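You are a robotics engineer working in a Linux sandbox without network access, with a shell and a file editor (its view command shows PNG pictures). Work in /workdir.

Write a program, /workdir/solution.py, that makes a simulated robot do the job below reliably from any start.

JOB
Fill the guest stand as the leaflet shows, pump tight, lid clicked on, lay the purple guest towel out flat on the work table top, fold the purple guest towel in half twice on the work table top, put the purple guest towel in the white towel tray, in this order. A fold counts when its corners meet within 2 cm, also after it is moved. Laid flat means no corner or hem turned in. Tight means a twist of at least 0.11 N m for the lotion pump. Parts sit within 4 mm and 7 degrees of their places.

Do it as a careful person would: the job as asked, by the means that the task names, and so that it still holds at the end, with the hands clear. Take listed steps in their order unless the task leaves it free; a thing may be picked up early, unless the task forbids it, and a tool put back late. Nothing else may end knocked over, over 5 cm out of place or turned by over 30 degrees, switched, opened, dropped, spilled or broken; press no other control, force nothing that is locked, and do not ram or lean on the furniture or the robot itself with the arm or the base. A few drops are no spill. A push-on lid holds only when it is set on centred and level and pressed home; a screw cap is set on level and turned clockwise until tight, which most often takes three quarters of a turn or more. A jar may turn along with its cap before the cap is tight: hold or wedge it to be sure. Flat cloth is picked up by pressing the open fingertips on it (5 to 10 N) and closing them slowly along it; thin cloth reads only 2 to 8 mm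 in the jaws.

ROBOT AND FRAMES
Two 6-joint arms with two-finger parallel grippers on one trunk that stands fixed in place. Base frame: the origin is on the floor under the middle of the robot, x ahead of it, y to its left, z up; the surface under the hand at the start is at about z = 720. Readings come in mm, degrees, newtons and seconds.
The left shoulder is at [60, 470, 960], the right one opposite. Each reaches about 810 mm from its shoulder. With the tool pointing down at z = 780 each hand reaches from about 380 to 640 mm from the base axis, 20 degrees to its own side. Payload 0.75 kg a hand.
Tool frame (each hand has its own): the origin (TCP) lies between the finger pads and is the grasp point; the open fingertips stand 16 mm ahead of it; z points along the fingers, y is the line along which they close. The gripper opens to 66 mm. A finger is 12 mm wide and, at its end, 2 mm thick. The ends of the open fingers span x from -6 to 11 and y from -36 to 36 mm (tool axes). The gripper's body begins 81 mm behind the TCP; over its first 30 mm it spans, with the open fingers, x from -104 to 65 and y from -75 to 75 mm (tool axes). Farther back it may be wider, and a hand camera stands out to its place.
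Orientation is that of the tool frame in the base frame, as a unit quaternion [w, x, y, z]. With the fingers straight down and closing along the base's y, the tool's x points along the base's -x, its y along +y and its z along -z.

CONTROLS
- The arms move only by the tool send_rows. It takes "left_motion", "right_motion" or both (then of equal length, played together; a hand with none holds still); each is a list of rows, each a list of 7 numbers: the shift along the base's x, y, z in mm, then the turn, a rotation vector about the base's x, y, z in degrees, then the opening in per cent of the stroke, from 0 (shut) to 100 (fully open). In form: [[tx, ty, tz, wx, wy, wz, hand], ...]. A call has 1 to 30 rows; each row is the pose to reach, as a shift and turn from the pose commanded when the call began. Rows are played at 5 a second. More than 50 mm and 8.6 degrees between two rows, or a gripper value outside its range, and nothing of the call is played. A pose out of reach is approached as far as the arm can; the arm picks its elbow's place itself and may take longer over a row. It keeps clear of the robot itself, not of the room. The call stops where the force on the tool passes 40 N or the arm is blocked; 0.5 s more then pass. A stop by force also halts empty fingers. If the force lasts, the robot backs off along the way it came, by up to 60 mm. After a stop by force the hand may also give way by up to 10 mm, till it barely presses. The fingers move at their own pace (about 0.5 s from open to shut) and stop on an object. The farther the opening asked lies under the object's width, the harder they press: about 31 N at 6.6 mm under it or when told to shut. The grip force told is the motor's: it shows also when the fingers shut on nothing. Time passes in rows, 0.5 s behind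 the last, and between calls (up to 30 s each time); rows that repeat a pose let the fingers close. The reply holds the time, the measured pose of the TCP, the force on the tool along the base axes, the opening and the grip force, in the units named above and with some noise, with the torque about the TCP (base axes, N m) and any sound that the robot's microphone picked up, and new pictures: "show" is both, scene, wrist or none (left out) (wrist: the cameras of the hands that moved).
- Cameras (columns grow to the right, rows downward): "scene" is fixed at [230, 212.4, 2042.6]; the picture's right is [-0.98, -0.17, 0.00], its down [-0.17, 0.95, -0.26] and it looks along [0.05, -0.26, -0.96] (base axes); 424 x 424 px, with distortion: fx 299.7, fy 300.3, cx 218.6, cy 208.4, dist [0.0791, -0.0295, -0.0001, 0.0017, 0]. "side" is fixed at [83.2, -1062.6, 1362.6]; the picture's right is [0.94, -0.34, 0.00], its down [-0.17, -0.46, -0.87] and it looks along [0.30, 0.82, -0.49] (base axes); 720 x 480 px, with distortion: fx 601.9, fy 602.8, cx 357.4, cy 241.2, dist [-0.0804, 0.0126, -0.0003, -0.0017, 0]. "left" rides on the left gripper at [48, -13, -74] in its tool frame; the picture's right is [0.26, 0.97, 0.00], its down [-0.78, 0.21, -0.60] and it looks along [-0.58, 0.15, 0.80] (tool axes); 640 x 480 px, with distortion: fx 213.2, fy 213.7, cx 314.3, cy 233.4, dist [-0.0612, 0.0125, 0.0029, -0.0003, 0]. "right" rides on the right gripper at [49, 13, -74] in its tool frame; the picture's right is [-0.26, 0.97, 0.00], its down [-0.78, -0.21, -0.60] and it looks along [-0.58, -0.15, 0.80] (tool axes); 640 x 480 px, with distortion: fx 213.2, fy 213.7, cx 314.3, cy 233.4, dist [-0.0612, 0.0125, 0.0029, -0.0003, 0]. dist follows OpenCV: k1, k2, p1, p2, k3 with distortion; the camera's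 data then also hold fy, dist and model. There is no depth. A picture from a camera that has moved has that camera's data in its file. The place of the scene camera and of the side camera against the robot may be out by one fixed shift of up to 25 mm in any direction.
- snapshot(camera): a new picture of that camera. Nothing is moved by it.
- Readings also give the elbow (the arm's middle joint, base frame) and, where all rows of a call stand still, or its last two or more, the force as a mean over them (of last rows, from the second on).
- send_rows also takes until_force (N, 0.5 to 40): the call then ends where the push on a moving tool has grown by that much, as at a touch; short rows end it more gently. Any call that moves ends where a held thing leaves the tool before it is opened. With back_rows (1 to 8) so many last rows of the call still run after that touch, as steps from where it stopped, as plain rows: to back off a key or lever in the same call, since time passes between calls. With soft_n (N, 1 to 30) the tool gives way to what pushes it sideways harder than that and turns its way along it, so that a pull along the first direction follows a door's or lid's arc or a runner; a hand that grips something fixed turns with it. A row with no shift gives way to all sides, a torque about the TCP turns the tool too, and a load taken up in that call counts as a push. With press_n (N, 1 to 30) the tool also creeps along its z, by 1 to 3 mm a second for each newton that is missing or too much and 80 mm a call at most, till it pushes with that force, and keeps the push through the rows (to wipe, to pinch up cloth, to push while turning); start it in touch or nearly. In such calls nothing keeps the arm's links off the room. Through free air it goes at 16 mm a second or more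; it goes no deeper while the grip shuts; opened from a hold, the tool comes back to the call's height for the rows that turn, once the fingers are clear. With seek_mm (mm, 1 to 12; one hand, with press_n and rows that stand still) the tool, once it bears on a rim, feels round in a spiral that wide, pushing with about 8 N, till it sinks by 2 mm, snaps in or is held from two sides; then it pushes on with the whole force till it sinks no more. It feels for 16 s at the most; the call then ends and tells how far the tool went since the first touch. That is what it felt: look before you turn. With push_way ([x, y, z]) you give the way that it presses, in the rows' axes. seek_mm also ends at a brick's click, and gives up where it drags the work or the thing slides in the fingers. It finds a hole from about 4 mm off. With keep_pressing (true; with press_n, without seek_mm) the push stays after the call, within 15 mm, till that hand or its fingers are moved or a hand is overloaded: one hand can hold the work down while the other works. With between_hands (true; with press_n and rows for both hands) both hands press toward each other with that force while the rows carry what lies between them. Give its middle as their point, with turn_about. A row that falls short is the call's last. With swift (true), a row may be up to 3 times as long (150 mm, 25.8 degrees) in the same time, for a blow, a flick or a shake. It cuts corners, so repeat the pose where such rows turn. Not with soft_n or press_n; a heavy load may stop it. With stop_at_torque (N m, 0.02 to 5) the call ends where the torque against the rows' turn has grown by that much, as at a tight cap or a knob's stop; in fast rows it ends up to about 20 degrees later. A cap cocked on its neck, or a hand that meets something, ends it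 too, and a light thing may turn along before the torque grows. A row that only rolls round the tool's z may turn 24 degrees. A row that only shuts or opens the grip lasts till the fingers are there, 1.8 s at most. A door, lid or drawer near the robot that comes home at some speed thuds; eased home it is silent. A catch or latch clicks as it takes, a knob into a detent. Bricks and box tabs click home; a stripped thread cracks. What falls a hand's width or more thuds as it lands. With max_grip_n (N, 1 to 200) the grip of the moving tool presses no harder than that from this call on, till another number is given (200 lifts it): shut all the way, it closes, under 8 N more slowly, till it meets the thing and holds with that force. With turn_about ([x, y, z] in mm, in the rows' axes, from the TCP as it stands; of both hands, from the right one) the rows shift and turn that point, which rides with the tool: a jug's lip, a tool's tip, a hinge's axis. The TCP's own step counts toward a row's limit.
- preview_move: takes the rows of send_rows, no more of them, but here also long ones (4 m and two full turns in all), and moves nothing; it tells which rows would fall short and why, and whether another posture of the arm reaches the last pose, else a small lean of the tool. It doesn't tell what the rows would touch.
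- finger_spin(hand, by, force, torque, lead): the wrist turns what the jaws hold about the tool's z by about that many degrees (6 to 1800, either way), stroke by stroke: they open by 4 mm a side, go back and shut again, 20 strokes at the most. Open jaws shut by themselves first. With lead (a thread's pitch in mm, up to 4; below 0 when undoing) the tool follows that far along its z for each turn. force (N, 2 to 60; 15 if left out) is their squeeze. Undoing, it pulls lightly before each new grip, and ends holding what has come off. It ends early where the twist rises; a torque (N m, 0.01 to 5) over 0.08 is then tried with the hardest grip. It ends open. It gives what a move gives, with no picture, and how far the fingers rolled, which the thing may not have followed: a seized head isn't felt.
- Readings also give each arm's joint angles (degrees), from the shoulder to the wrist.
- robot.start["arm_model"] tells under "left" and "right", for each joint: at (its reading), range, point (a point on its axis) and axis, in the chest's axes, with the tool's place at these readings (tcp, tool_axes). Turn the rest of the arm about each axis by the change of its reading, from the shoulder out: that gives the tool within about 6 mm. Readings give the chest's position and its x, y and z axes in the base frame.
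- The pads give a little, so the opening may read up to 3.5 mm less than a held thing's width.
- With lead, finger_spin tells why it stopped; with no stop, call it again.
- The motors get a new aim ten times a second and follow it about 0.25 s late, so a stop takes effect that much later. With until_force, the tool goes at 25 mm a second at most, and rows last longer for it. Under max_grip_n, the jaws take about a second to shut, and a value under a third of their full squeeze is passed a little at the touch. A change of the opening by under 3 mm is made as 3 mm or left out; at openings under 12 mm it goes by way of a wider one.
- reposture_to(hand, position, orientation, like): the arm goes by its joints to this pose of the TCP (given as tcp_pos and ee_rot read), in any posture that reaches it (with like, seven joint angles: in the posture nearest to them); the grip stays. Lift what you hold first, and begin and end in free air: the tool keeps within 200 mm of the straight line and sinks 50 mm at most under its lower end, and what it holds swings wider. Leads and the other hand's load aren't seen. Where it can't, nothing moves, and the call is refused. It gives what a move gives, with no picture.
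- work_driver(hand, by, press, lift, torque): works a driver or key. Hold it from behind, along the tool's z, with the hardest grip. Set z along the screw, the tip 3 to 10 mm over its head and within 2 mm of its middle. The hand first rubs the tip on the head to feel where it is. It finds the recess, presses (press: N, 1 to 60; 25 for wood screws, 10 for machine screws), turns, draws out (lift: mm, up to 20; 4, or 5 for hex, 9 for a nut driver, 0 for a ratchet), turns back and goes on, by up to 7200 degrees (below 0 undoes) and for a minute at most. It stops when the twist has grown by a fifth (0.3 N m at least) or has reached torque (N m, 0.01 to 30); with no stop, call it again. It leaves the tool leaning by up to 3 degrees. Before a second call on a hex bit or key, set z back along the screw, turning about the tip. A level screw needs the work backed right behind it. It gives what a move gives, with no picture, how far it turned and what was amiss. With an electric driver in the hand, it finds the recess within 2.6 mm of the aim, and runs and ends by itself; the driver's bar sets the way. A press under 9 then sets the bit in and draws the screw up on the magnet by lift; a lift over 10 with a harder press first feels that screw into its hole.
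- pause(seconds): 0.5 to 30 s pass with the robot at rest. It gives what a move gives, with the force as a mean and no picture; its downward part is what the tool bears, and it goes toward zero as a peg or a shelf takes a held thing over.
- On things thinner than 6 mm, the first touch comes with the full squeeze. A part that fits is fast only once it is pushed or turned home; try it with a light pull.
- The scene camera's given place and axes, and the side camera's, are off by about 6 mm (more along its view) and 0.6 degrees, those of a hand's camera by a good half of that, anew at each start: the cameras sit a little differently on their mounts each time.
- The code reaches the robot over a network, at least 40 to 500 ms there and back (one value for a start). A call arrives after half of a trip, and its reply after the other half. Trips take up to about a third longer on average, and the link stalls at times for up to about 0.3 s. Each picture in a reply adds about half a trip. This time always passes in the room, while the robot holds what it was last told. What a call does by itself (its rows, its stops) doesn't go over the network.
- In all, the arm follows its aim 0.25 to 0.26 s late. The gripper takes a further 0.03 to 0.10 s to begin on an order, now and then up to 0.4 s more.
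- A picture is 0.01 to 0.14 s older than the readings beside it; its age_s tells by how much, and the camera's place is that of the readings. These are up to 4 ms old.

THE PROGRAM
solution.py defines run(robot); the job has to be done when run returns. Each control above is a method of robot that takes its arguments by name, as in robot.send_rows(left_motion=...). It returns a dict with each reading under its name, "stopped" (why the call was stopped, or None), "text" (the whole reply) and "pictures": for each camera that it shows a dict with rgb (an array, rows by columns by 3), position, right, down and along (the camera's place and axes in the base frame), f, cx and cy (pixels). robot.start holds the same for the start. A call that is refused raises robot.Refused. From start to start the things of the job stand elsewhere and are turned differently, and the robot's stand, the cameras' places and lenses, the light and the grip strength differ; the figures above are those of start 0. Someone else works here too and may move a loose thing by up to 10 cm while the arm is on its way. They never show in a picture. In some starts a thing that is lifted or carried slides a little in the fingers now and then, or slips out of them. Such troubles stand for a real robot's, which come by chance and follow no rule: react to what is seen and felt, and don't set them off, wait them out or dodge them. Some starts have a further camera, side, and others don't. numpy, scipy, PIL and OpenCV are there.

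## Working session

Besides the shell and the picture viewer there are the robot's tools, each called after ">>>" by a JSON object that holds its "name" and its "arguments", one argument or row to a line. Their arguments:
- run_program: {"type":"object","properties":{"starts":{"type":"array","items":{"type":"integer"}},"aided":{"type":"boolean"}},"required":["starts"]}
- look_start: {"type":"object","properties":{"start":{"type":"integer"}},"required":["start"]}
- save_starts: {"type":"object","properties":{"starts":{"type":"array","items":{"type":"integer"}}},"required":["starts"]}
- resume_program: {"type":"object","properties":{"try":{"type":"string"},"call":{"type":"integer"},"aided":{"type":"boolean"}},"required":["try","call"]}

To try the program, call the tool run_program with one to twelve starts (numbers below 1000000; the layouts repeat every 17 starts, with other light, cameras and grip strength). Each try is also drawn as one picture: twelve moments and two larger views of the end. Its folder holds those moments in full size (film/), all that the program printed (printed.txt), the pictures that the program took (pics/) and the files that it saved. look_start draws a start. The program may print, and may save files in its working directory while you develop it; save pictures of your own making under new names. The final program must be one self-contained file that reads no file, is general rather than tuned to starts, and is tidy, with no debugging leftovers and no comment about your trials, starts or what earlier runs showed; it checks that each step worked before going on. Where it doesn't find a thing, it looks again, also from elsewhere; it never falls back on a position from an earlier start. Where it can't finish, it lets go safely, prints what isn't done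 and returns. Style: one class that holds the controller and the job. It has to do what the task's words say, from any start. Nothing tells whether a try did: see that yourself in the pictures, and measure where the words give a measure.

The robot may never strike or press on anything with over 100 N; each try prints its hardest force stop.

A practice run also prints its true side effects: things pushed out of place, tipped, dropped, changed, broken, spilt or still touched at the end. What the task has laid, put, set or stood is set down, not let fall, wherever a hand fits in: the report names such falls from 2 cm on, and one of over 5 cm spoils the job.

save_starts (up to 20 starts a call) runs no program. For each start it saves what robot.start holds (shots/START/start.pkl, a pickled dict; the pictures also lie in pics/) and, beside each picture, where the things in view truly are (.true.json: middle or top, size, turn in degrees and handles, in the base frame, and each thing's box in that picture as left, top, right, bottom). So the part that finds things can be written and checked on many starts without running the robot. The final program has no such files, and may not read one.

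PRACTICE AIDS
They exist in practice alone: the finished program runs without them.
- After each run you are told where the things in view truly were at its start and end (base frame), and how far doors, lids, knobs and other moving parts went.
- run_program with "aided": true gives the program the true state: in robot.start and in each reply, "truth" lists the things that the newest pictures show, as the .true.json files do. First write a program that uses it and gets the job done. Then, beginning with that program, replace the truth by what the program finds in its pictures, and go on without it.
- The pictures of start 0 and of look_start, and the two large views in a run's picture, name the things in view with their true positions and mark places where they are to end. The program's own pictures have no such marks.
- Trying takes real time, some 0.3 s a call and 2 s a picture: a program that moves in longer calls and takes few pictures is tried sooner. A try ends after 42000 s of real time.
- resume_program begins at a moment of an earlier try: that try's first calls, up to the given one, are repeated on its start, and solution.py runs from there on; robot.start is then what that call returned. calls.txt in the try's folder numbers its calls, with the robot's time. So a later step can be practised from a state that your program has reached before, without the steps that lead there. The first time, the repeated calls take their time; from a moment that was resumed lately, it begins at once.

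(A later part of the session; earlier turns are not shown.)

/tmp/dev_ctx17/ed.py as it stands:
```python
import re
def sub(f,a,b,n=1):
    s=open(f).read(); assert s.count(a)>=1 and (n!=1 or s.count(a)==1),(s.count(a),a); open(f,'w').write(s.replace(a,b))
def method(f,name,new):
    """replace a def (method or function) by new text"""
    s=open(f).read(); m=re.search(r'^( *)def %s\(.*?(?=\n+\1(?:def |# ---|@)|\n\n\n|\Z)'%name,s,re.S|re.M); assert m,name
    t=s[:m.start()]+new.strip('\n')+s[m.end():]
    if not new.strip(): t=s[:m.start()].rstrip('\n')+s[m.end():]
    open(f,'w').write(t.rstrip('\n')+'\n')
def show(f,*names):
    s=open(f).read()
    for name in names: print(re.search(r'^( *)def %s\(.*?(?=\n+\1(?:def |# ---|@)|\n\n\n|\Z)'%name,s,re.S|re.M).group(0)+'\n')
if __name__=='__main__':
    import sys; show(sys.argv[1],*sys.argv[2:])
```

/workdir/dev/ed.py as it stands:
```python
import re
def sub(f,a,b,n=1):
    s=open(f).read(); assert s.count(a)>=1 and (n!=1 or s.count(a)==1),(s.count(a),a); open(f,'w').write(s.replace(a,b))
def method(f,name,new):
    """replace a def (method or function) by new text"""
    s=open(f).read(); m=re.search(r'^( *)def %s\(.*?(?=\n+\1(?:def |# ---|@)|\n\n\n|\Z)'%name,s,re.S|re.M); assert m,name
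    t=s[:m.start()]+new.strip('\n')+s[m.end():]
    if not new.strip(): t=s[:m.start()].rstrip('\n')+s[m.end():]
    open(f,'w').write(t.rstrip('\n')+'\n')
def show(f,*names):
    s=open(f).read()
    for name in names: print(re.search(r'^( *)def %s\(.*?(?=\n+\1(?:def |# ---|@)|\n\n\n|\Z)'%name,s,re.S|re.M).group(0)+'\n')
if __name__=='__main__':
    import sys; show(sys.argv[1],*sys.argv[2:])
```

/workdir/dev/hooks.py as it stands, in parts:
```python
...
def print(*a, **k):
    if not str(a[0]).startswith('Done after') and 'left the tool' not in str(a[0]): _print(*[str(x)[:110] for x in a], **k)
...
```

View /workdir/v/b.png

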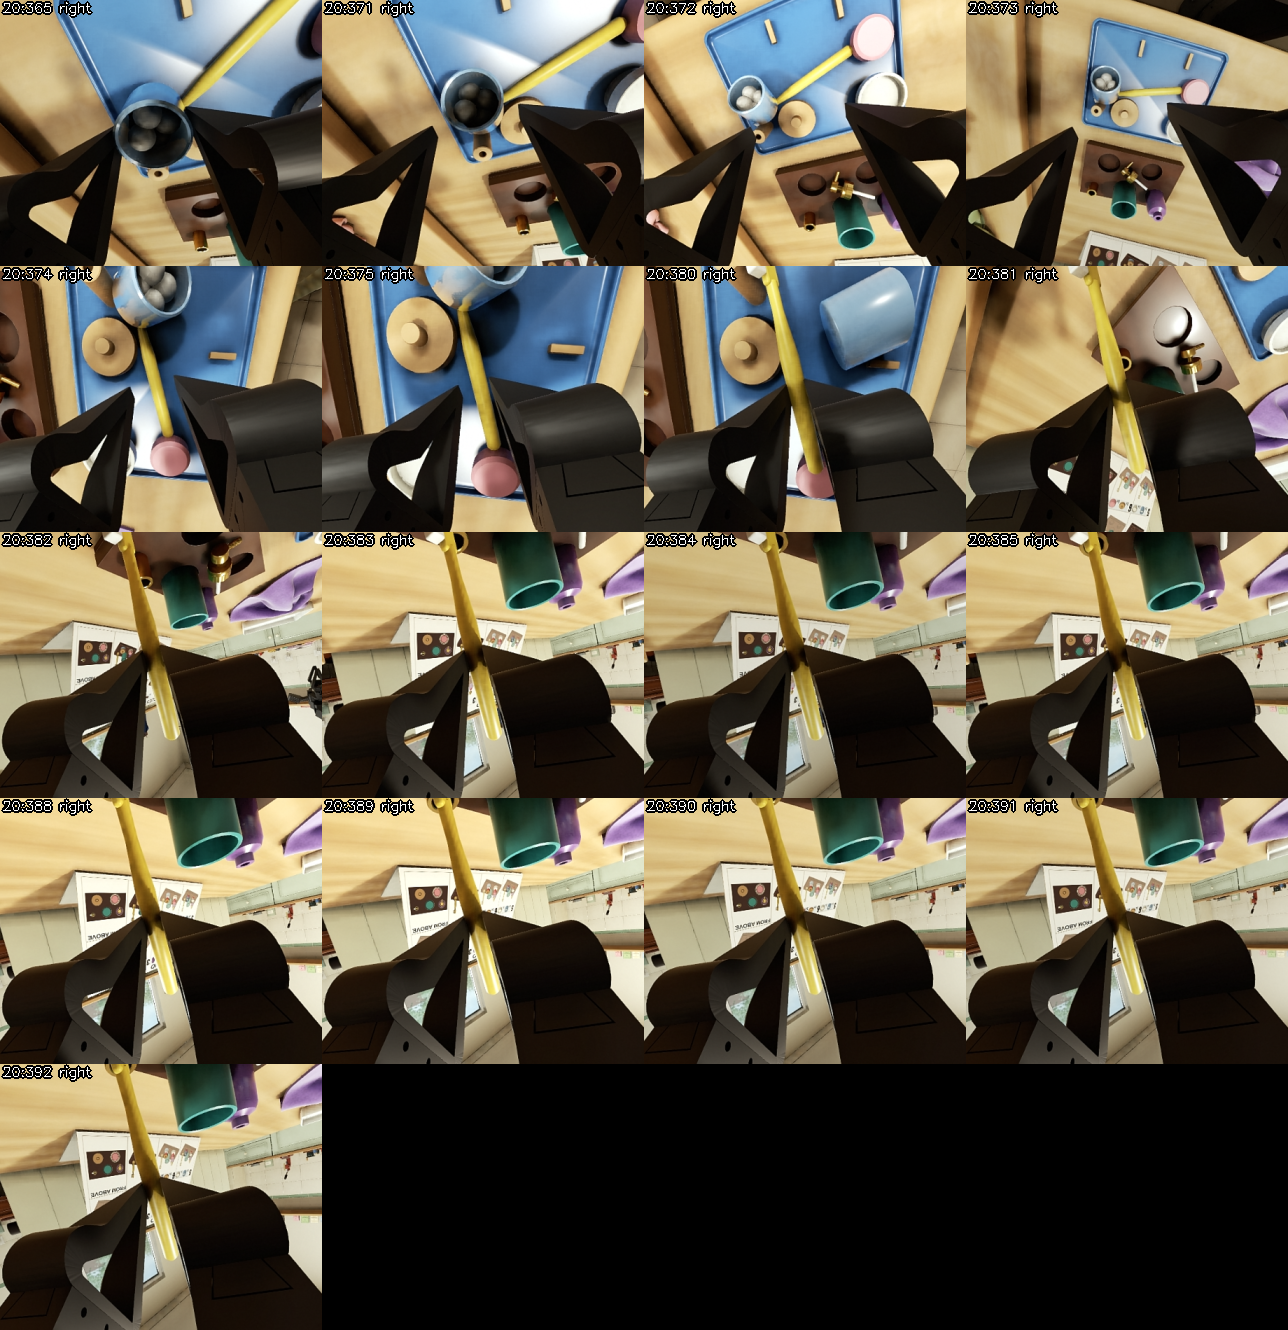

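```bash
cd /workdir/dev && python ed.py job_stand.py see_pump take_head bear_down twist screw_pump face_nozzle spare_spot park seat confirm; awk '/== screw/{f=1} f' ../runs/064_start20/log.txt | cut -c1-150 | head -30
```

```text
    def see_pump(self):
        """Measure the pump on the flask; gives the votes for where its nozzle points."""
        view = self.look('right')
        foot, share = self.check('flask', view)
        if share > 0.3 and np.linalg.norm(foot - self.place_of('flask')) < 2.5:
            self.note('flask', np.r_[foot[:2], self.place_of('flask')[2]])
        say('  flask seen', round(share, 2))
        guess = np.r_[self.where('flask')[:2], self.where('pump')[2]]
        pose, _, share = fit_round(THINGS['pump'], view, frame(guess), [0.5, 0.5, 2, 0.3, 0.3, 0.1])
        say('  pump seen', round(share, 2), pose[:3, 3] - self.place_of('flask'), rel(self.robot, 'pump'), rel(self.robot, 'flask'))
        height = np.clip(pose[2, 3] - self.where('flask')[2], PLACES['pump'][1], PUMP_LOOSE)
        self.note('pump', self.where('flask') + [0, 0, height] if share > 0.5 else guess)
        return nozzle_votes(view, self.where('pump'))

    def take_head(self, highest):
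        """Grip the pump's head, clear of the nozzle, with the fingertips on its collar; gives the hand's heading and the nozzle's."""
        def grasp(rise):
            return tool_at(self.where('pump') + [0, 0, COLLAR + rise], tool_axes(heading), PAD)

        votes = self.see_pump()
        for _ in range(6):
            nozzle = BEARINGS[votes.argmax()]
            heading = highest - max(0.0, (highest - nozzle + 24) % 180 - 48)
            clear = lifted(self.pose('right'), max(0.0, grasp(45)[2, 3] - self.pose('right')[2, 3]))
            self.move('right', self.way_round('right', clear, grasp(45)) + [grasp(29)], 44, speed=80, show=True)
            votes = votes + self.see_pump()
            if abs(wrap(BEARINGS[votes.argmax()] - heading, 180)) > 33:
                continue
            self.move('right', grasp(1.5), 36, speed=40)
            if self.pose('right')[2, 3] < grasp(7)[2, 3]:
                self.settle('right', grasp(1.5), 1.2, 2)
                self.grip({'right': 0}, 5)
                say('  head', self.gap('right'), apply(self.pose('right'), PAD) - self.place_of('flask'), BEARINGS[votes.argmax()])
                if abs(self.gap('right') - 15.5) < 3:
                    self.load, self.in_hand = 'pump', inverse(self.pose('right')) @ frame(self.where('pump'))
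                    self.in_hand[1, 3] = 0
                    return heading, BEARINGS[votes.argmax()]
                self.note('pump', self.where('pump') + [0, 0, 2.5 * np.sign(self.gap('right') - 15.5)])
                self.grip({'right': 36})
            self.move('right', lifted(self.pose('right'), 28), speed=60, show=True)
            votes = self.see_pump()
        raise Trouble('the pump could not be gripped')

    def bear_down(self, heading, force):
        """Press the load down with about that force, without pushing it aside."""
        foot = np.r_[self.where(PLACES[self.load][0])[:2], self.load_foot()[2]]
        pads, aim = apply(self.holding(foot, heading), PAD), self.pressing('right', foot, force)
        self.move('right', self.pose('right'))
        for _ in range(3):
            if self.move('right', self.holding(aim, heading), speed=25, pressed=True):
                break
            miss = (apply(self.pose('right'), PAD) - pads) * [1, 1, 0]
            say('    press', miss, self.reply['right_force'], self.load_foot()[2] - foot[2], extra(self.reply))
            if np.linalg.norm(miss) < 1.5 and -3 < self.push('right') - force < 6:
                break
            aim = self.pressing('right', aim - miss, np.clip(force - self.push('right'), -3, 8))

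    def twist(self, heading, by):
        """Turn the pump clockwise as it is pressed; gives the new heading and how surely the pump resists, from 0 to 1."""
        aim = (self.goal['right'] @ self.in_hand)[:3, 3]
        stopped = self.move('right', [self.holding(aim - [0, 0, a / 120], heading - a) for a in np.linspace(0, by, int(2 + by / 10))],
                            pressed=True, stop_at_torque=TWIST)
        heading += wrap(self.heading() - heading + by / 2) - by / 2
        felt = -self.reading('right')[:3, 2] @ self.reply['right_wrist_torque']
        say('  turn', round(heading), self.load_foot() - self.place_of('flask'), self.reply['right_force'], round(felt, 2), bool(stopped))
        return heading, 1.0 if 'torque' in (stopped or '') else np.interp(felt, [0.13, 0.15, 0.25], [0, 0.34, 1])

    def screw_pump(self):
        """Screw the pump down until it sits low and resists; pressing holds the flask still.

        Once it resists the turns are kept short, since a head that slips in the fingers rolls out of them."""
        middle = self.bearing('right', self.where('flask'))
        for stroke_count, force in enumerate((11, 19, 20, 22, 24, 25)):
            heading, resisted = self.take_head(middle + 158)[0], 0.0
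            self.bear_down(heading, force)
            while heading > middle - (158 if resisted else 135) and resisted < 1:
                if not self.holds() or np.linalg.norm((self.load_foot() - self.where('flask'))[:2]) > 7:
                    break
                heading, resists = self.twist(heading, 15 if resisted else min(50, heading - middle + 145))
                resisted = (resisted + resists) * (resists > 0)
                if resisted < 1 and self.holds() and self.push('right') < force - 5:
                    self.bear_down(heading, force)
            self.let_go()
            self.see_pump()
            if resisted >= 1 and (stroke_count > 2 or self.where('pump')[2] < self.place_of('pump')[2] + 2.5):
                return self.confirm('flask')
        raise Trouble('the pump would not get tight')

    def face_nozzle(self):
        """Turn the flask in its well, clockwise by the pump, until the nozzle points to the front as in the leaflet."""
        def turn_from(nozzle):
            return (nozzle - heading_of(self.board('stand')) - 180 + 25) % 360 - 25

        middle = self.bearing('right', self.where('flask'))
        for within in (5, 6, 8, 12, 20):
            by = turn_from(BEARINGS[self.see_pump().argmax()])
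            say('  nozzle off', by)
            if abs(by) < within:
                return
            heading, nozzle = self.take_head(middle + min(158, by / 2 + 90))
            foot, by = self.load_foot(), min(turn_from(nozzle) + 2, heading - middle + 160)
            self.move('right', [self.holding(foot, heading - a) for a in np.linspace(0, by, int(2 + abs(by) / 10))], touch=True)
            self.let_go()
        print('The nozzle may not point to the front.')

    def spare_spot(self, name, grasp=None):
        """A free spot of the tray for a thing, out of the way of the hand at grasp; the far right is filled first."""
        (radius, top), others = BULK[name], self.cylinders([name])
        spots = np.array([(x, y, TRAY_FLOOR) for x in range(-20, 73 - int(radius), 3) for y in range(-72, 73, 3)])

        def room_at(p):
            gaps = [np.hypot(p[0] - x, p[1] - y) - r - radius for x, y, r, _, _ in others]
            if grasp is not None and min(gaps) > 0:
                gaps.append(self.room('right', grasp, 22, surface_of([(p[0], p[1], radius, p[2], p[2] + top)])))
            return min(*gaps, 9)

        places = apply(self.board('blue tray'), spots)
        return places[np.argmax([room_at(p) for p in places] + spots @ [0.04, -0.004, 0])]

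    def park(self, name, grasp=None):
        """Set a thing aside on the tray, out of the way of the hand at grasp."""
        spot = self.spare_spot(name, grasp)
        self.pick(name, spot)
        self.set_aside(spot)

            def seat(rise=0.0):
                return place() + (count < straight) * shift * probe * turn([0, 0, heading])[:, 0] + [0, 0, rise]

            if count < straight:
                self.align(lambda: seat(depth + 4), heading, within, under)
                self.lower(seat(max(-2, depth - 8)), heading)
            else:
                self.align(lambda: seat(depth + 7), heading, 1.2)
                self.hook(seat(depth), heading, -1)
            say('  lowered', self.load_foot()[2] - seat(depth - 8)[2], self.load_foot() - seat(), self.reply['right_force'])
            if self.load_foot()[2] < seat(depth - 3.5)[2]:
                self.lower(self.pressing('right', seat(), force), heading)
                say('  seated', self.load_foot() - seat(), self.reply['right_force'])
                if self.load_foot()[2] < seat(min(5, depth / 2))[2]:
                    return
            self.move('right', lifted(self.pose('right'), seat(depth + 7)[2] - self.load_foot()[2]), speed=40, show=True)
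        raise Trouble(f'the {self.load} would not go into its place')

    def let_go(self):
        """Open the fingers and draw the hand up clear of the load; within the dish's rim they have hardly room to open."""
        name, top = self.load, BULK[self.load][1]
        self.move('right', self.pose('right'))
        self.note(name, self.load_foot())
        self.load = None
        if name == 'soap' and self.tips('right')[2] < self.where('dish')[2] + BULK['dish'][1] + 3:
            self.grip({'right': self.gap('right') + 4.5}, 4)
            self.move('right', lifted(self.pose('right'), 8), speed=30)
        self.grip({'right': min(STROKE, self.gap('right') + 14)}, 4)
        self.move('right', lifted(self.pose('right'), self.where(name)[2] + top + 15 - self.tips('right')[2]), speed=70, show=True)

    # ------------------------------------------------------------ standing up what has fallen

    def find_fallen(self, name, point):
        """The pose of a thing that lies any way near point; the things that it may have pushed are found anew too."""
        thing = from_any_side(name)
        for middle in point[:2] + np.array([(0, 0), (-40, -170), (0, 200), (160, 0), (-160, 0)]):
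            views = [self.look_down('right', middle + [0, side], 260, -side / 2) for side in (-50, 50)]
            for other in PLACES:
                if other != name and other in self.stands and self.stands[other][0] == 'blue tray':
                    any(self.search(other, view, self.where(other), 45) for view in views)
            others = self.cylinders([name, 'holder'])
            pose, share = best_fallen(thing, views, middle, others, [], self.chance)
            say('  fallen', name, round(share, 2), pose[:3, 3], tilt_of(pose), rel(self.robot, name))
            if share > 0.4:
                middle, heading = apply(pose, [0, 0, thing.middle]), wrap(angle_of(pose[:2, 2]) + 90, 180)
                views = [self.look_down('right', middle + turn([0, 0, heading]) @ [20, side, 0], 220, heading) for side in (-90, 0, 90)]
                pose, share = best_fallen(thing, views, middle, others, [pose, frame([*middle[:2], self.ground(middle)])], self.chance)
                say('  fallen', name, round(share, 2), pose[:3, 3], tilt_of(pose), len(self.robot.log))
                if share > 0.55:
                    return pose
        raise Trouble(f'the {name} was not found')

    def righting_grasp(self, name, pose, opening):
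        """The best of righting_holds that has room where the thing lies: the grasp, and the rest of that hold."""
        boxes, choices = hand_boxes('right', opening), []
        lowest = TABLE + (26 if self.over('blue tray', pose[:3, 3], 40) else 12)
        for cost, hold, *rest in righting_holds(name):
            for grasp in (pose @ frame(axes=turn([0, 0, roll])) @ hold for roll in range(0, 360, 12)):
                floor = self.ground(apply(grasp, [[0, -opening / 2, 16], [0, opening / 2, 16]])).min()
                if lowest_of(boxes[:4], grasp) > lowest and lowest_of(boxes, grasp) > floor:
                    choices.append((cost + (180 - tilt_of(grasp)) ** 2 / 900 + 20 * abs(grasp[2, 1]), grasp, *rest))
        best = self.roomiest([choice[:2] for choice in choices], opening, [name], squeeze=6)
        return next(choice[1:] for choice in choices if choice[1] is best)

    def take_fallen(self, name, pose):
        """Try to take up a fallen thing; tells whether it is held so that it can be stood up."""
        thing = from_any_side(name)
        width, middle = 2 * thing.solids[0][0], [0, 0, thing.middle]
        opening, back = min(STROKE, width + 12), frame([0, 0, -15 - np.hypot(BULK[name][1] - thing.middle, width / 2)])
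        grasp, release, upright = self.righting_grasp(name, pose, opening)
        self.travel('right', lifted(grasp @ back, 10), opening, speed=100, show=True)
        seen, _, share = fit_round(thing, self.look('right'), pose, [3, 3, 1.5, 1, 1, 1])
        say('  righting', upright, round(180 - tilt_of(grasp)), round(180 - tilt_of(release)), round(heading_of(grasp)), round(share, 2), apply(seen, middle) - apply(pose, middle), len(self.robot.log))
        if share < 0.35:
            return False
        grasp = frame(apply(seen, middle) - apply(pose, middle)) @ grasp
        self.settle('right', grasp @ back, 1.5)
        self.move('right', grasp, speed=40, until_force=28)
        if np.linalg.norm(offset(grasp, self.pose('right'))[:3]) < 8 and self.close_on(grasp, width):
            self.take_load(name, inverse(release))
        else:
            say('  missed', offset(grasp, self.pose('right')), self.gap('right'))
            self.grip({'right': opening})
            self.move('right', self.pose('right') @ back, speed=60)
        self.move('right', lifted(self.pose('right'), 50), speed=50)
        return upright and self.load == name

    def stand_up(self, name, point):
        """Find a thing that has gone astray near point and, unless it stands, stand it up; the pump is hung into the flask."""
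        middle = np.array([0, 0, from_any_side(name).middle])
        for _ in range(6):
            pose = self.find_fallen(name, point)
            point = apply(pose, middle)
            if abs(wrap(tilt_of(pose), 180)) < 12 if name == 'soap' else tilt_of(pose) < 6:
                return self.note(name, point - middle)
            self.note(name, np.r_[point[:2], self.ground(point)])
            if self.take_fallen(name, pose) and name == 'pump':
                self.hang_pump(ALL_ROUND)
                return self.let_go()
            if self.load:
                point = self.open_spot()
                self.set_aside(point)
        raise Trouble(f'the {name} could not be stood up')

    # ------------------------------------------------------------ filling the stand

    def place_of(self, name):
        """Where the foot of a thing belongs."""
        well, height = PLACES[name]
        return apply(self.board('stand'), [*WELLS[well][:2], STAND_TOP - WELL_DEPTH + height])

    def seat(self, name):
        """Stand a thing in its well."""
        self.pick(name, self.place_of(name))
        heading = self.carry(self.place_of(name), WELL_DEPTH + 12)
        self.insert(lambda: self.place_of(name), WELL_DEPTH, heading, straight={'dish': 0, 'pot': 4}.get(name, 2))
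        self.empty.discard(name)
        self.let_go()
        self.confirm(name)
< truncated lines 245-385 >
...es(view, self.where('pump'))

    def take_head(self, highest):
        """Grip the pump's head, clear of the nozzle, with the fingertips on its collar; gives the hand's heading and the nozzle's."""
        def grasp(rise):
            return tool_at(self.where('pump') + [0, 0, COLLAR + rise], tool_axes(heading), PAD)

        votes = self.see_pump()
        for _ in range(6):
            nozzle = BEARINGS[votes.argmax()]
            heading = highest - max(0.0, (highest - nozzle + 24) % 180 - 48)
            clear = lifted(self.pose('right'), max(0.0, grasp(45)[2, 3] - self.pose('right')[2, 3]))
            self.move('right', self.way_round('right', clear, grasp(45)) + [grasp(29)], 44, speed=80, show=True)
            votes = votes + self.see_pump()
            if abs(wrap(BEARINGS[votes.argmax()] - heading, 180)) > 33:
                continue
            self.move('right', grasp(1.5), 36, speed=40)
            if self.pose('right')[2, 3] < grasp(7)[2, 3]:
                self.settle('right', grasp(1.5), 1.2, 2)
                self.grip({'right': 0}, 5)
                say('  head', self.gap('right'), apply(self.pose('right'), PAD) - self.place_of('flask'), BEARINGS[votes.argmax()])
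                if abs(self.gap('right') - 15.5) < 3:
                    self.load, self.in_hand = 'pump', inverse(self.pose('right')) @ frame(self.where('pump'))
                    self.in_hand[1, 3] = 0
                    return heading, BEARINGS[votes.argmax()]
                self.note('pump', self.where('pump') + [0, 0, 2.5 * np.sign(self.gap('right') - 15.5)])
                self.grip({'right': 36})
            self.move('right', lifted(self.pose('right'), 28), speed=60, show=True)
            votes = self.see_pump()
        raise Trouble('the pump could not be gripped')

    def bear_down(self, heading, force):
        """Press the load down with about that force, without pushing it aside."""
        foot = np.r_[self.where(PLACES[self.load][0])[:2], self.load_foot()[2]]
        pads, aim = apply(self.holding(foot, heading), PAD), self.pressing('right', foot, force)
        self.move('right', self.pose('right'))
        for _ in range(3):
            if self.move('right', self.holding(aim, heading), speed=25, pressed=True):
                break
            miss = (apply(self.pose('right'), PAD) - pads) * [1, 1, 0]
            say('    press', miss, self.reply['right_force'], self.load_foot()[2] - foot[2], extra(self.reply))
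            if np.linalg.norm(miss) < 1.5 and -3 < self.push('right') - force < 6:
                break
            aim = self.pressing('right', aim - miss, np.clip(force - self.push('right'), -3, 8))

    def twist(self, heading, by):
        """Turn the pump clockwise as it is pressed; gives the new heading and how surely the pump resists, from 0 to 1."""
        aim = (self.goal['right'] @ self.in_hand)[:3, 3]
        stopped = self.move('right', [self.holding(aim - [0, 0, a / 120], heading - a) for a in np.linspace(0, by, int(2 + by / 10))],
                            pressed=True, stop_at_torque=TWIST)
        heading += wrap(self.heading() - heading + by / 2) - by / 2
        felt = -self.reading('right')[:3, 2] @ self.reply['right_wrist_torque']
        say('  turn', round(heading), self.load_foot() - self.place_of('flask'), self.reply['right_force'], round(felt, 2), bool(stopped))
        return heading, 1.0 if 'torque' in (stopped or '') else np.interp(felt, [0.13, 0.15, 0.25], [0, 0.34, 1])

    def screw_pump(self):
        """Screw the pump down until it sits low and resists; pressing holds the flask still.

        Once it resists the turns are kept short, since a head that slips in the fingers rolls out of them."""
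        middle = self.bearing('right', self.where('flask'))
        for stroke_count, force in enumerate((11, 19, 20, 22, 24, 25)):
            heading, resisted = self.take_head(middle + 158)[0], 0.0
            self.bear_down(heading, force)
            while heading > middle - (158 if resisted else 135) and resisted < 1:
                if not self.holds() or np.linalg.norm((self.load_foot() - self.where('flask'))[:2]) > 7:
                    break
                heading, resists = self.twist(heading, 15 if resisted else min(50, heading - middle + 145))
                resisted = (resisted + resists) * (resists > 0)
                if resisted < 1 and self.holds() and self.push('right') < force - 5:
                    self.bear_down(heading, force)
            self.let_go()
            self.see_pump()
            if resisted >= 1 and (stroke_count > 2 or self.where('pump')[2] < self.place_of('pump')[2] + 2.5):
                return self.confirm('flask')
        raise Trouble('the pump would not get tight')

    def face_nozzle(self):
        """Turn the flask in its well, clockwise by the pump, until the nozzle points to the front as in the leaflet."""
        def turn_from(nozzle):
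            return (nozzle - heading_of(self.board('stand')) - 180 + 25) % 360 - 25

        middle = self.bearing('right', self.where('flask'))
        for within in (5, 6, 8, 12, 20):
            by = turn_from(BEARINGS[self.see_pump().argmax()])
            say('  nozzle off', by)
            if abs(by) < within:
                return
            heading, nozzle = self.take_head(middle + min(158, by / 2 + 90))
            foot, by = self.load_foot(), min(turn_from(nozzle) + 2, heading - middle + 160)
            self.move('right', [self.holding(foot, heading - a) for a in np.linspace(0, by, int(2 + abs(by) / 10))], touch=True)
            self.let_go()
        print('The nozzle may not point to the front.')

    # ------------------------------------------------------------ the toothbrush

    def find_brush(self):
        """The pose of the lying brush, and its covariance."""
        for view in self.views_of('right', self.board('blue tray')[:3, 3], 220):
            fits = [fit_round(THINGS['brush'], view, guess, [4, 4, 5, 1.5, 1.5, 4], self.cylinders())
                    for guess in brush_guesses(view, TABLE + 18)]
            pose, cov, share = max(fits, key=lambda fit: fit[2])
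            say('  brush', share, pose[:3, 3], pose[:3, 2] * 57.3)
            if share > 0.75:
                return pose, cov
        raise Trouble('the toothbrush was not found')

    def brush_grasp(self, lying, skip=()):
        """A slanting grip on the handle, rolled about it as far as the hand needs for room."""
        left = unit(np.cross([0, 0, 1], lying[:3, 2]))
        axes = np.c_[lying[:3, 2], left, np.cross(lying[:3, 2], left)]
        point = apply(lying, [0, 0, THINGS['brush'].grip[1]])
        depth = 7.0 if point[2] > self.ground(point) + 10 else 10.0
        return self.roomiest([(abs(roll) / 5, tool_at(point, axes @ turn([roll, 0, 0]) @ tool_axes(0, -20), [3, 0, depth]))
                              for roll in range(-45, 46, 5)], 22, skip, squeeze=5)

    def pick_brush(self):
        self.stands.pop('brush', None)
        for _ in range(5):
            lying, cov = self.find_brush()
            grasp = self.brush_grasp(lying, ['pot'])
            if self.room('right', grasp, 22, surface_of(self.cylinders(set(self.stands) - {'pot'}))) < 4:
                self.park('pot', grasp)
                continue
            in_hand = inverse(grasp) @ lying
            self.travel('right', lifted(grasp @ frame([0, 0, -22]), 30), 30, show=True)
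            for back in (22, 0):
                seen, cov, share = fit_round(THINGS['brush'], self.look('right'), lying, cov + np.diag([1, 1, 0.6, 0.3, 0.3, 0.5]) ** 2, self.cylinders())
                say('  brush', share, seen[:3, 3], seen[:3, 2] * 57.3)
                if share < 0.45:
                    break
                swing = np.degrees(np.cross(lying[:3, 2], seen[:3, 2]))
                lying = frame(seen[:3, 3], turn(swing) @ lying[:3, :3])
                grasp = lying @ inverse(in_hand)
                if back:
                    self.move('right', grasp @ frame([0, 0, -back]), 22, speed=60, show=True)
            else:
                self.settle('right', grasp @ frame([0, 0, -22]), 1.5)
                self.move('right', grasp, speed=30)
                self.settle('right', grasp, 1.2, 2)
                self.grip({'right': 0}, 5)
                say('  closed', self.gap('right'), (inverse(self.pose('right')) @ lying)[:3, 3], in_hand[:3, 3])
                if abs(self.gap('right') - 10.5) < 3:
                    in_hand[[0, 2], 3] = (inverse(self.pose('right')) @ lying)[[0, 2], 3]
                    self.take_load('brush', in_hand)
                    return self.move('right', lifted(self.pose('right'), 30), speed=50, show=True)
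                self.grip({'right': 22})
            self.move('right', [self.pose('right') @ frame([0, 0, -22]), lifted(self.pose('right') @ frame([0, 0, -22]), 30)])
        raise Trouble('the toothbrush could not be picked up')

    def stand_brush(self):
        """Turn the brush upright and lower it into its socket."""
        self.pick_brush()
        self.see_load(self.look('right'))

        def seat():
            return self.where('socket') + [0, 0, SOCKET[2] - SOCKET_DEPTH]

        self.travel('right', tool_at(seat() + [-15, -25, 130], tool_axes(60, 10)), speed=100, show=True)
        self.see_load(self.look('right'))
        self.travel('right', self.holding(seat() + [-25, -45, SOCKET_DEPTH + 25], 60), speed=100, show=True)
        self.see_load(self.look('right'))
        heading = self.carry(seat(), SOCKET_DEPTH + 12, ['socket'], (45, 60, 75))
        self.insert(seat, SOCKET_DEPTH, heading, force=0, probe=2.5)
        self.empty.discard('socket')
        self.move('right', self.pose('right'))
        self.load = None
        self.note('brush', seat())
        self.grip({'right': 26}, 4)
        back = self.pose('right') @ frame([0, 0, -45])
        self.move('right', [back, lifted(back, 120), tool_at(seat() + [-20, -35, 200], tool_axes(heading), PAD)], speed=100)

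    def over_brush(self, heading, rise, shift=(0.0, 0.0), ahead=0.0):
        """The pose with the fingertips by rise over the top of the standing brush."""
        return tool_at(self.where('brush') + np.r_[shift, BULK['brush'][1] + rise], tool_axes(heading), TIP + [ahead, 0, 0])

    def see_bristles(self):
        """How far the top of the standing brush is off the socket's axis, and which way the bristles point."""
        for heading in (0, 50, -50):
            self.travel('right', self.over_brush(heading, 30), 30, show=True)
            lean, bearing, fit = fit_brush_head(self.look('right'), self.where('brush') - [0, 0, 1.5])
            say('  bristles', lean, bearing, fit, rel(self.robot, 'brush'))
            if fit > 0.6:
                return lean + 1.5 * turn([0, 0, heading])[:2, 0], bearing
        raise Trouble('the toothbrush does not stand in its socket')

    def face_bristles(self):
        """Take the standing brush by its flat head, set it upright and turn the bristles as in the leaflet."""
        for turns in range(4):
            lean, bearing = self.see_bristles()
            wanted = heading_of(self.board('stand')) - 90
            if turns and abs(wrap(bearing - wanted)) < 20 and (np.linalg.norm(lean) < 4.5 or turns == 3):
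                return
            start, end, ahead = (wrap(bearing + 180), wanted + 180, 1.8) if abs(bearing) > 40 else (bearing, wanted, -2.5)
            self.move('right', self.way_round('right', self.pose('right'), self.over_brush(start, 28, lean, ahead)), speed=60)
            self.settle('right', self.over_brush(start, 10, lean, ahead), 1.2)
            self.move('right', self.over_brush(start, -11, lean, ahead), speed=30)
            if self.pose('right')[2, 3] < self.over_brush(start, -6)[2, 3]:
                self.grip({'right': 0}, 6)
                say('  gap', self.gap('right'))
                shares = np.linspace(0, 1, int(2 + abs(end - start) / 10))
                path = [self.over_brush(start + s * (end - start), -10.5, (1 - s) * lean + s * np.array([0, 1.5]), ahead) for s in shares]
                self.move('right', path, speed=40)
                self.settle('right', path[-1], 1.0)
                self.grip({'right': 26}, 5)
            self.move('right', lifted(self.pose('right'), 30), speed=60)
        raise Trouble('the toothbrush could not be turned')


    def confirm(self, name):
        """See that a thing which has just been let go stands in its place."""
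        place = self.place_of(name)
        foot, share = self.check(name, self.look('right'), place)
        say('check', name, foot - place, round(share, 2), rel(self.robot, name))
        if share > 0.4 and np.linalg.norm(foot - place) < 2.5:
            return self.note(name, (foot + place) / 2)
        foot, share = self.check(name, self.look_down('right', place - [40, 0, 0], 240), self.place_of(name))
        say('check again', foot - self.place_of(name), round(share, 2))
        if (share < 0.3 or np.linalg.norm(foot - self.place_of(name)) > 5) and name != 'lid':
            raise Trouble(f'the {name} is not in its place')
        self.note(name, self.place_of(name))

== screw the pump tight (170) 383.9
  flask seen 0.66
  pump seen 0.13 [-1.7  1.1 37.1] TRUE pump [-24.  10.  12.] tilt 105 yaw 12.0 TRUE flask [31. 71. 10.] tilt 0 yaw 8.0
  flask seen 0.5
  pump seen 0.09 [-1.6  0.6 37.5] TRUE pump [-24.  10.  12.] tilt 105 yaw 12.0 TRUE flask [31. 71. 10.] tilt 0 yaw 8.0
  head 0.0 [-1.9 -0.3 88.1] -156.0
  flask seen 0.55
  pump seen 0.02 [-0.6  0.4 34.7] TRUE pump [-24.  10.  12.] tilt 105 yaw 12.0 TRUE flask [31. 71. 10.] tilt 0 yaw 8.0
  flask seen 0.53
  pump seen 0.11 [-0.7  0.3 34.7] TRUE pump [-24.  10.  12.] tilt 105 yaw 12.0 TRUE flask [31. 71. 10.] tilt 0 yaw 8.0
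  head 0.0 [-0.8  0.3 83.7] -162.0
  flask seen 0.47
  pump seen 0.07 [-0.5  0.5 31.9] TRUE pump [-24.  10.  12.] tilt 105 yaw 12.0 TRUE flask [31. 71. 10.] tilt 0 yaw 8.0
  flask seen 0.57
  pump seen 0.07 [-0.4  0.2 31.8] TRUE pump [-24.  10.  12.] tilt 105 yaw 12.0 TRUE flask [31. 71. 10.] tilt 0 yaw 8.0
  head 0.0 [-1.   0.5 81.8] -164.0
  flask seen 0.54
  pump seen 0.07 [-0.2  0.4 29.3] TRUE pump [-24.  10.  12.] tilt 105 yaw 12.0 TRUE flask [31. 71. 10.] tilt 0 yaw 8.0
  flask seen 0.55
  pump seen 0.13 [ 0.1 -0.  29. ] TRUE pump [-24.  10.  12.] tilt 105 yaw 12.0 TRUE flask [31. 71. 10.] tilt 0 yaw 8.0
  head 0.0 [-0.3 -0.5 78.8] -166.0
  flask seen 0.59
  pump seen 0.13 [-0.6 -0.1 26.9] TRUE pump [-24.  10.  12.] tilt 105 yaw 12.0 TRUE flask [31. 71. 10.] tilt 0 yaw 8.0
  flask seen 0.63
  pump seen 0.07 [-1.3  0.  27.3] TRUE pump [-24.  10.  12.] tilt 105 yaw 12.0 TRUE flask [31. 71. 10.] tilt 0 yaw 8.0
  head 0.0 [-1.2  1.7 77.3] -164.0
  flask seen 0.68
  pump seen 0.18 [-0.6 -0.1 23.5] TRUE pump [-24.  10.  12.] tilt 105 yaw 12.0 TRUE flask [31. 71. 10.] tilt 0 yaw 8.0
  flask seen 0.59
  pump seen 0.13 [-0.8  0.  24.1] TRUE pump [-24.  10.  12.] tilt 105 yaw 12.0 TRUE flask [31. 71. 10.] tilt 0 yaw 8.0
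```

```bash
cd /workdir/runs && python - <<'E'
import glob,re,numpy as np
first=[];allv=[]
for f in sorted(glob.glob('0[56]*_start*/log.txt')):
    if int(f[:3])<53: continue
    L=open(f).read().split('\n')
    seq=[]
    for i,l in enumerate(L):
        m=re.match(r'\s+pump seen ([\d.]+) .*TRUE pump \[([^\]]*)\] tilt (\d+).*TRUE flask \[([^\]]*)\]',l)
        if m:
            p=np.array(m.group(2).split(),float); fl=np.array(m.group(4).split(),float)
            ok=np.hypot(p[0]-30,p[1]-70)<6 and int(m.group(3))<15 and fl[2]<13
            fs=float(L[i-1].split()[-1]) if 'flask seen' in L[i-1] else -1
            seq.append((float(m.group(1)),ok,fs))
    good=[s for s,ok,fs in seq if ok]
    allv+=good
    if len(good)>1:
        pair=min(max(a,b) for a,b in zip(good,good[1:]))
        first.append((round(pair,2),f[:12]))
    bad=[s for s,ok,fs in seq if not ok]
    if bad: print('bad',f[:12],len(bad),max(bad),np.round(np.median(bad),2))
print(len(allv),np.percentile(allv,[0,1,5,25,50]))
print(sorted(first)[:12],len(first))
E
```

```text
bad 053_start17/ 5 0.83 0.83
bad 053_start20/ 8 0.91 0.87
bad 053_start21/ 10 0.84 0.75
bad 053_start25/ 4 0.8 0.75
bad 053_start27/ 1 0.87 0.87
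bad 053_start28/ 5 0.88 0.78
bad 053_start30/ 6 0.85 0.58
bad 053_start31/ 8 0.87 0.79
bad 053_start32/ 1 0.73 0.73
bad 053_start33/ 1 0.83 0.83
bad 054_start34/ 2 0.89 0.82
bad 054_start37/ 4 0.84 0.82
bad 054_start38/ 4 0.82 0.78
bad 054_start40/ 6 0.85 0.63
bad 054_start41/ 6 0.91 0.84
bad 054_start42/ 1 0.84 0.84
bad 054_start43/ 6 0.86 0.82
bad 054_start45/ 3 0.8 0.72
bad 058_start80/ 1 0.87 0.87
bad 058_start84/ 2 0.82 0.8
bad 058_start86/ 67 0.84 0.09
bad 058_start87/ 3 0.68 0.63
bad 058_start88/ 2 0.87 0.82
bad 058_start90/ 5 0.87 0.77
bad 058_start92/ 3 0.84 0.8
bad 059_start100 2 0.85 0.79
bad 059_start101 1 0.78 0.78
bad 059_start102 5 0.83 0.82
bad 059_start103 6 0.91 0.91
bad 059_start93/ 2 0.84 0.83
bad 059_start94/ 4 0.89 0.83
bad 059_start95/ 1 0.82 0.82
bad 059_start96/ 2 0.89 0.88
bad 059_start97/ 4 0.84 0.83
bad 059_start98/ 4 0.89 0.84
bad 059_start99/ 3 0.89 0.85
bad 061_start105 2 0.89 0.84
bad 061_start106 7 0.93 0.86
bad 061_start107 4 0.79 0.77
bad 061_start108 2 0.8 0.79
bad 061_start111 5 0.89 0.89
bad 061_start112 7 0.91 0.87
bad 061_start113 3 0.84 0.82
bad 061_start115 2 0.89 0.86
bad 061_start200 9 0.91 0.82
bad 061_start208 2 0.76 0.72
bad 063_start0/l 3 0.75 0.7
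bad 063_start1/l 6 0.8 0.78
bad 063_start10/ 6 0.89 0.81
bad 063_start13/ 4 0.8 0.5
bad 063_start6/l 8 0.8 0.74
bad 064_start17/ 8 0.91 0.84
bad 064_start18/ 2 0.85 0.76
bad 064_start20/ 38 0.29 0.15
bad 064_start21/ 72 0.23 0.09
bad 064_start23/ 4 0.83 0.8
bad 064_start27/ 2 0.91 0.88
682 [0.18 0.25 0.54 0.76 0.82]
[(0.2, '063_start10/'), (0.29, '058_start87/'), (0.32, '054_start38/'), (0.37, '063_start13/'), (0.38, '059_start97/'), (0.41, '054_start42/'), (0.51, '054_start45/'), (0.53, '063_start1/l'), (0.55, '054_start43/'), (0.68, '059_start93/'), (0.68, '061_start108'), (0.69, '054_start36/')] 71
```

```bash
cd /workdir/runs && grep -h -H "^  head " 05[3-9]_start*/log.txt 06*_start*/log.txt | awk '{ if ($3<12 || $3>19) print $1,$3}' | sed 's/\/log.txt://' | awk '{a[$1]=a[$1]" "$2} END {for (k in a) print k, a[k]}' | sort | cut -c1-200; cd ../dev; python ed.py job_stand.py cylinders locate pick put_back | head -120; grep -n "astray" job_*.py | cut -c1-160
```

```text
053_start33  25.1
058_start86  0.0 0.0 0.0 0.0 0.0 0.0 0.0 0.0 0.0 0.0 0.0 0.0 0.0 0.0 0.0 0.0 0.0 0.0 0.0 0.0 0.0 0.0 0.0 0.0
059_start101  24.8
064_start20  0.0 0.0 0.0 0.0 0.0 30.7
064_start21  0.0 0.0 0.0 0.0 0.0 0.0 0.0 0.0 0.0 0.0 0.0 0.0 0.0 0.0 0.0 0.0 0.0 0.0 0.0 0.0 0.0 0.0 0.0 0.0 0.0 0.0 0.0
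    def cylinders(self, skip=()):
        """All that stands about, as upright cylinders (x, y, radius, foot, top)."""
        out = []
        for name in self.stands:
            if name not in skip and name != self.load:
                x, y, z = self.where(name)
                solids = FIXTURES.get(name) or THINGS[name].solids
                out += [(x, y, radius, z + foot, z + top) for radius, foot, top in solids]
        return out

    def locate(self, name, point, span=130, height=270):
        """Find a standing thing anew, in ever wider circles round point; gives the view that showed it."""
        for count, view in enumerate(self.views_of('right', point, height)):
            if self.search(name, view, point, span + 25 * count):
                return view
        self.astray[name] = point
        raise Trouble(f'the {name} was not found')

    def pick(self, name, goal, headings=HEADINGS):
        """Take a standing thing between the fingers and lift it a little, held so that it can be set down at goal."""
        thing = THINGS[name]
        (width, height), top = thing.grip, max(solid[2] for solid in thing.solids)
        opening = min(STROKE, max(width + 16, 36))
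        for _ in range(3):
            foot = self.where(name)
            lean = max(self.lean_for(point + [0, 0, height]) for point in (foot, goal))
            grasp = self.roomiest([(abs(heading - headings[0]) / 30, tool_at(foot + [0, 0, height], tool_axes(heading, lean), PAD))
                                   for heading in headings], opening, [name] + ['holder'] * (name == 'pump'))
            self.travel('right', lifted(grasp, top - height + 30), opening, show=True)
            for rise in (top - height + 8, 0):
                seen, share = self.check(name, self.look('right'))
                if share < 0.4 or np.linalg.norm(seen - foot) > 8:
                    break
                self.note(name, seen)
                grasp = tool_at(np.r_[seen[:2], foot[2] + height], grasp[:3, :3], PAD)
                if rise:
                    self.move('right', lifted(grasp, rise), speed=60, show=True)
            else:
                self.settle('right', lifted(grasp, top - height + 8), 1.5)
                self.move('right', grasp, speed=40, until_force=12)
                if self.pose('right')[2, 3] < grasp[2, 3] + 4.5 and self.close_on(grasp, width):
                    in_hand = inverse(self.pose('right')) @ frame(self.where(name))
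                    in_hand[1, 3] *= 0.3
                    return self.take_load(name, in_hand)
                self.grip({'right': opening})
            self.move('right', lifted(self.pose('right'), top - height + 10))
            self.locate(name, foot)
        self.astray[name] = self.where(name)
        raise Trouble(f'the {name} could not be picked up')

    def put_back(self):
        """Return a load that cannot stand by itself to where it was taken from, also if it has shifted in the fingers since."""
        goal = self.taken_at @ self.as_taken @ inverse(self.in_hand)
        self.travel('right', lifted(goal, 50), speed=100)
        self.settle('right', lifted(goal, 50))
        self.move('right', goal, speed=40, until_force=12)
        self.load = None
        self.grip({'right': self.gap('right') + 14})
        self.move('right', lifted(self.pose('right'), 50), speed=70)

job_base.py:34:        self.adrift, self.astray, self.taken_at, self.as_taken = set(), {}, None, None
job_main.py:10:                self.astray[self.load] = self.load_foot()
job_main.py:29:                while self.astray:
job_main.py:30:                    self.stand_up(*self.astray.popitem())
job_stand.py:92:        self.astray[name] = point
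job_stand.py:221:        self.astray[name] = self.where(name)
job_stand.py:414:        """Find a thing that has gone astray near point and, unless it stands, stand it up; the pump is hung into the flask."""
```

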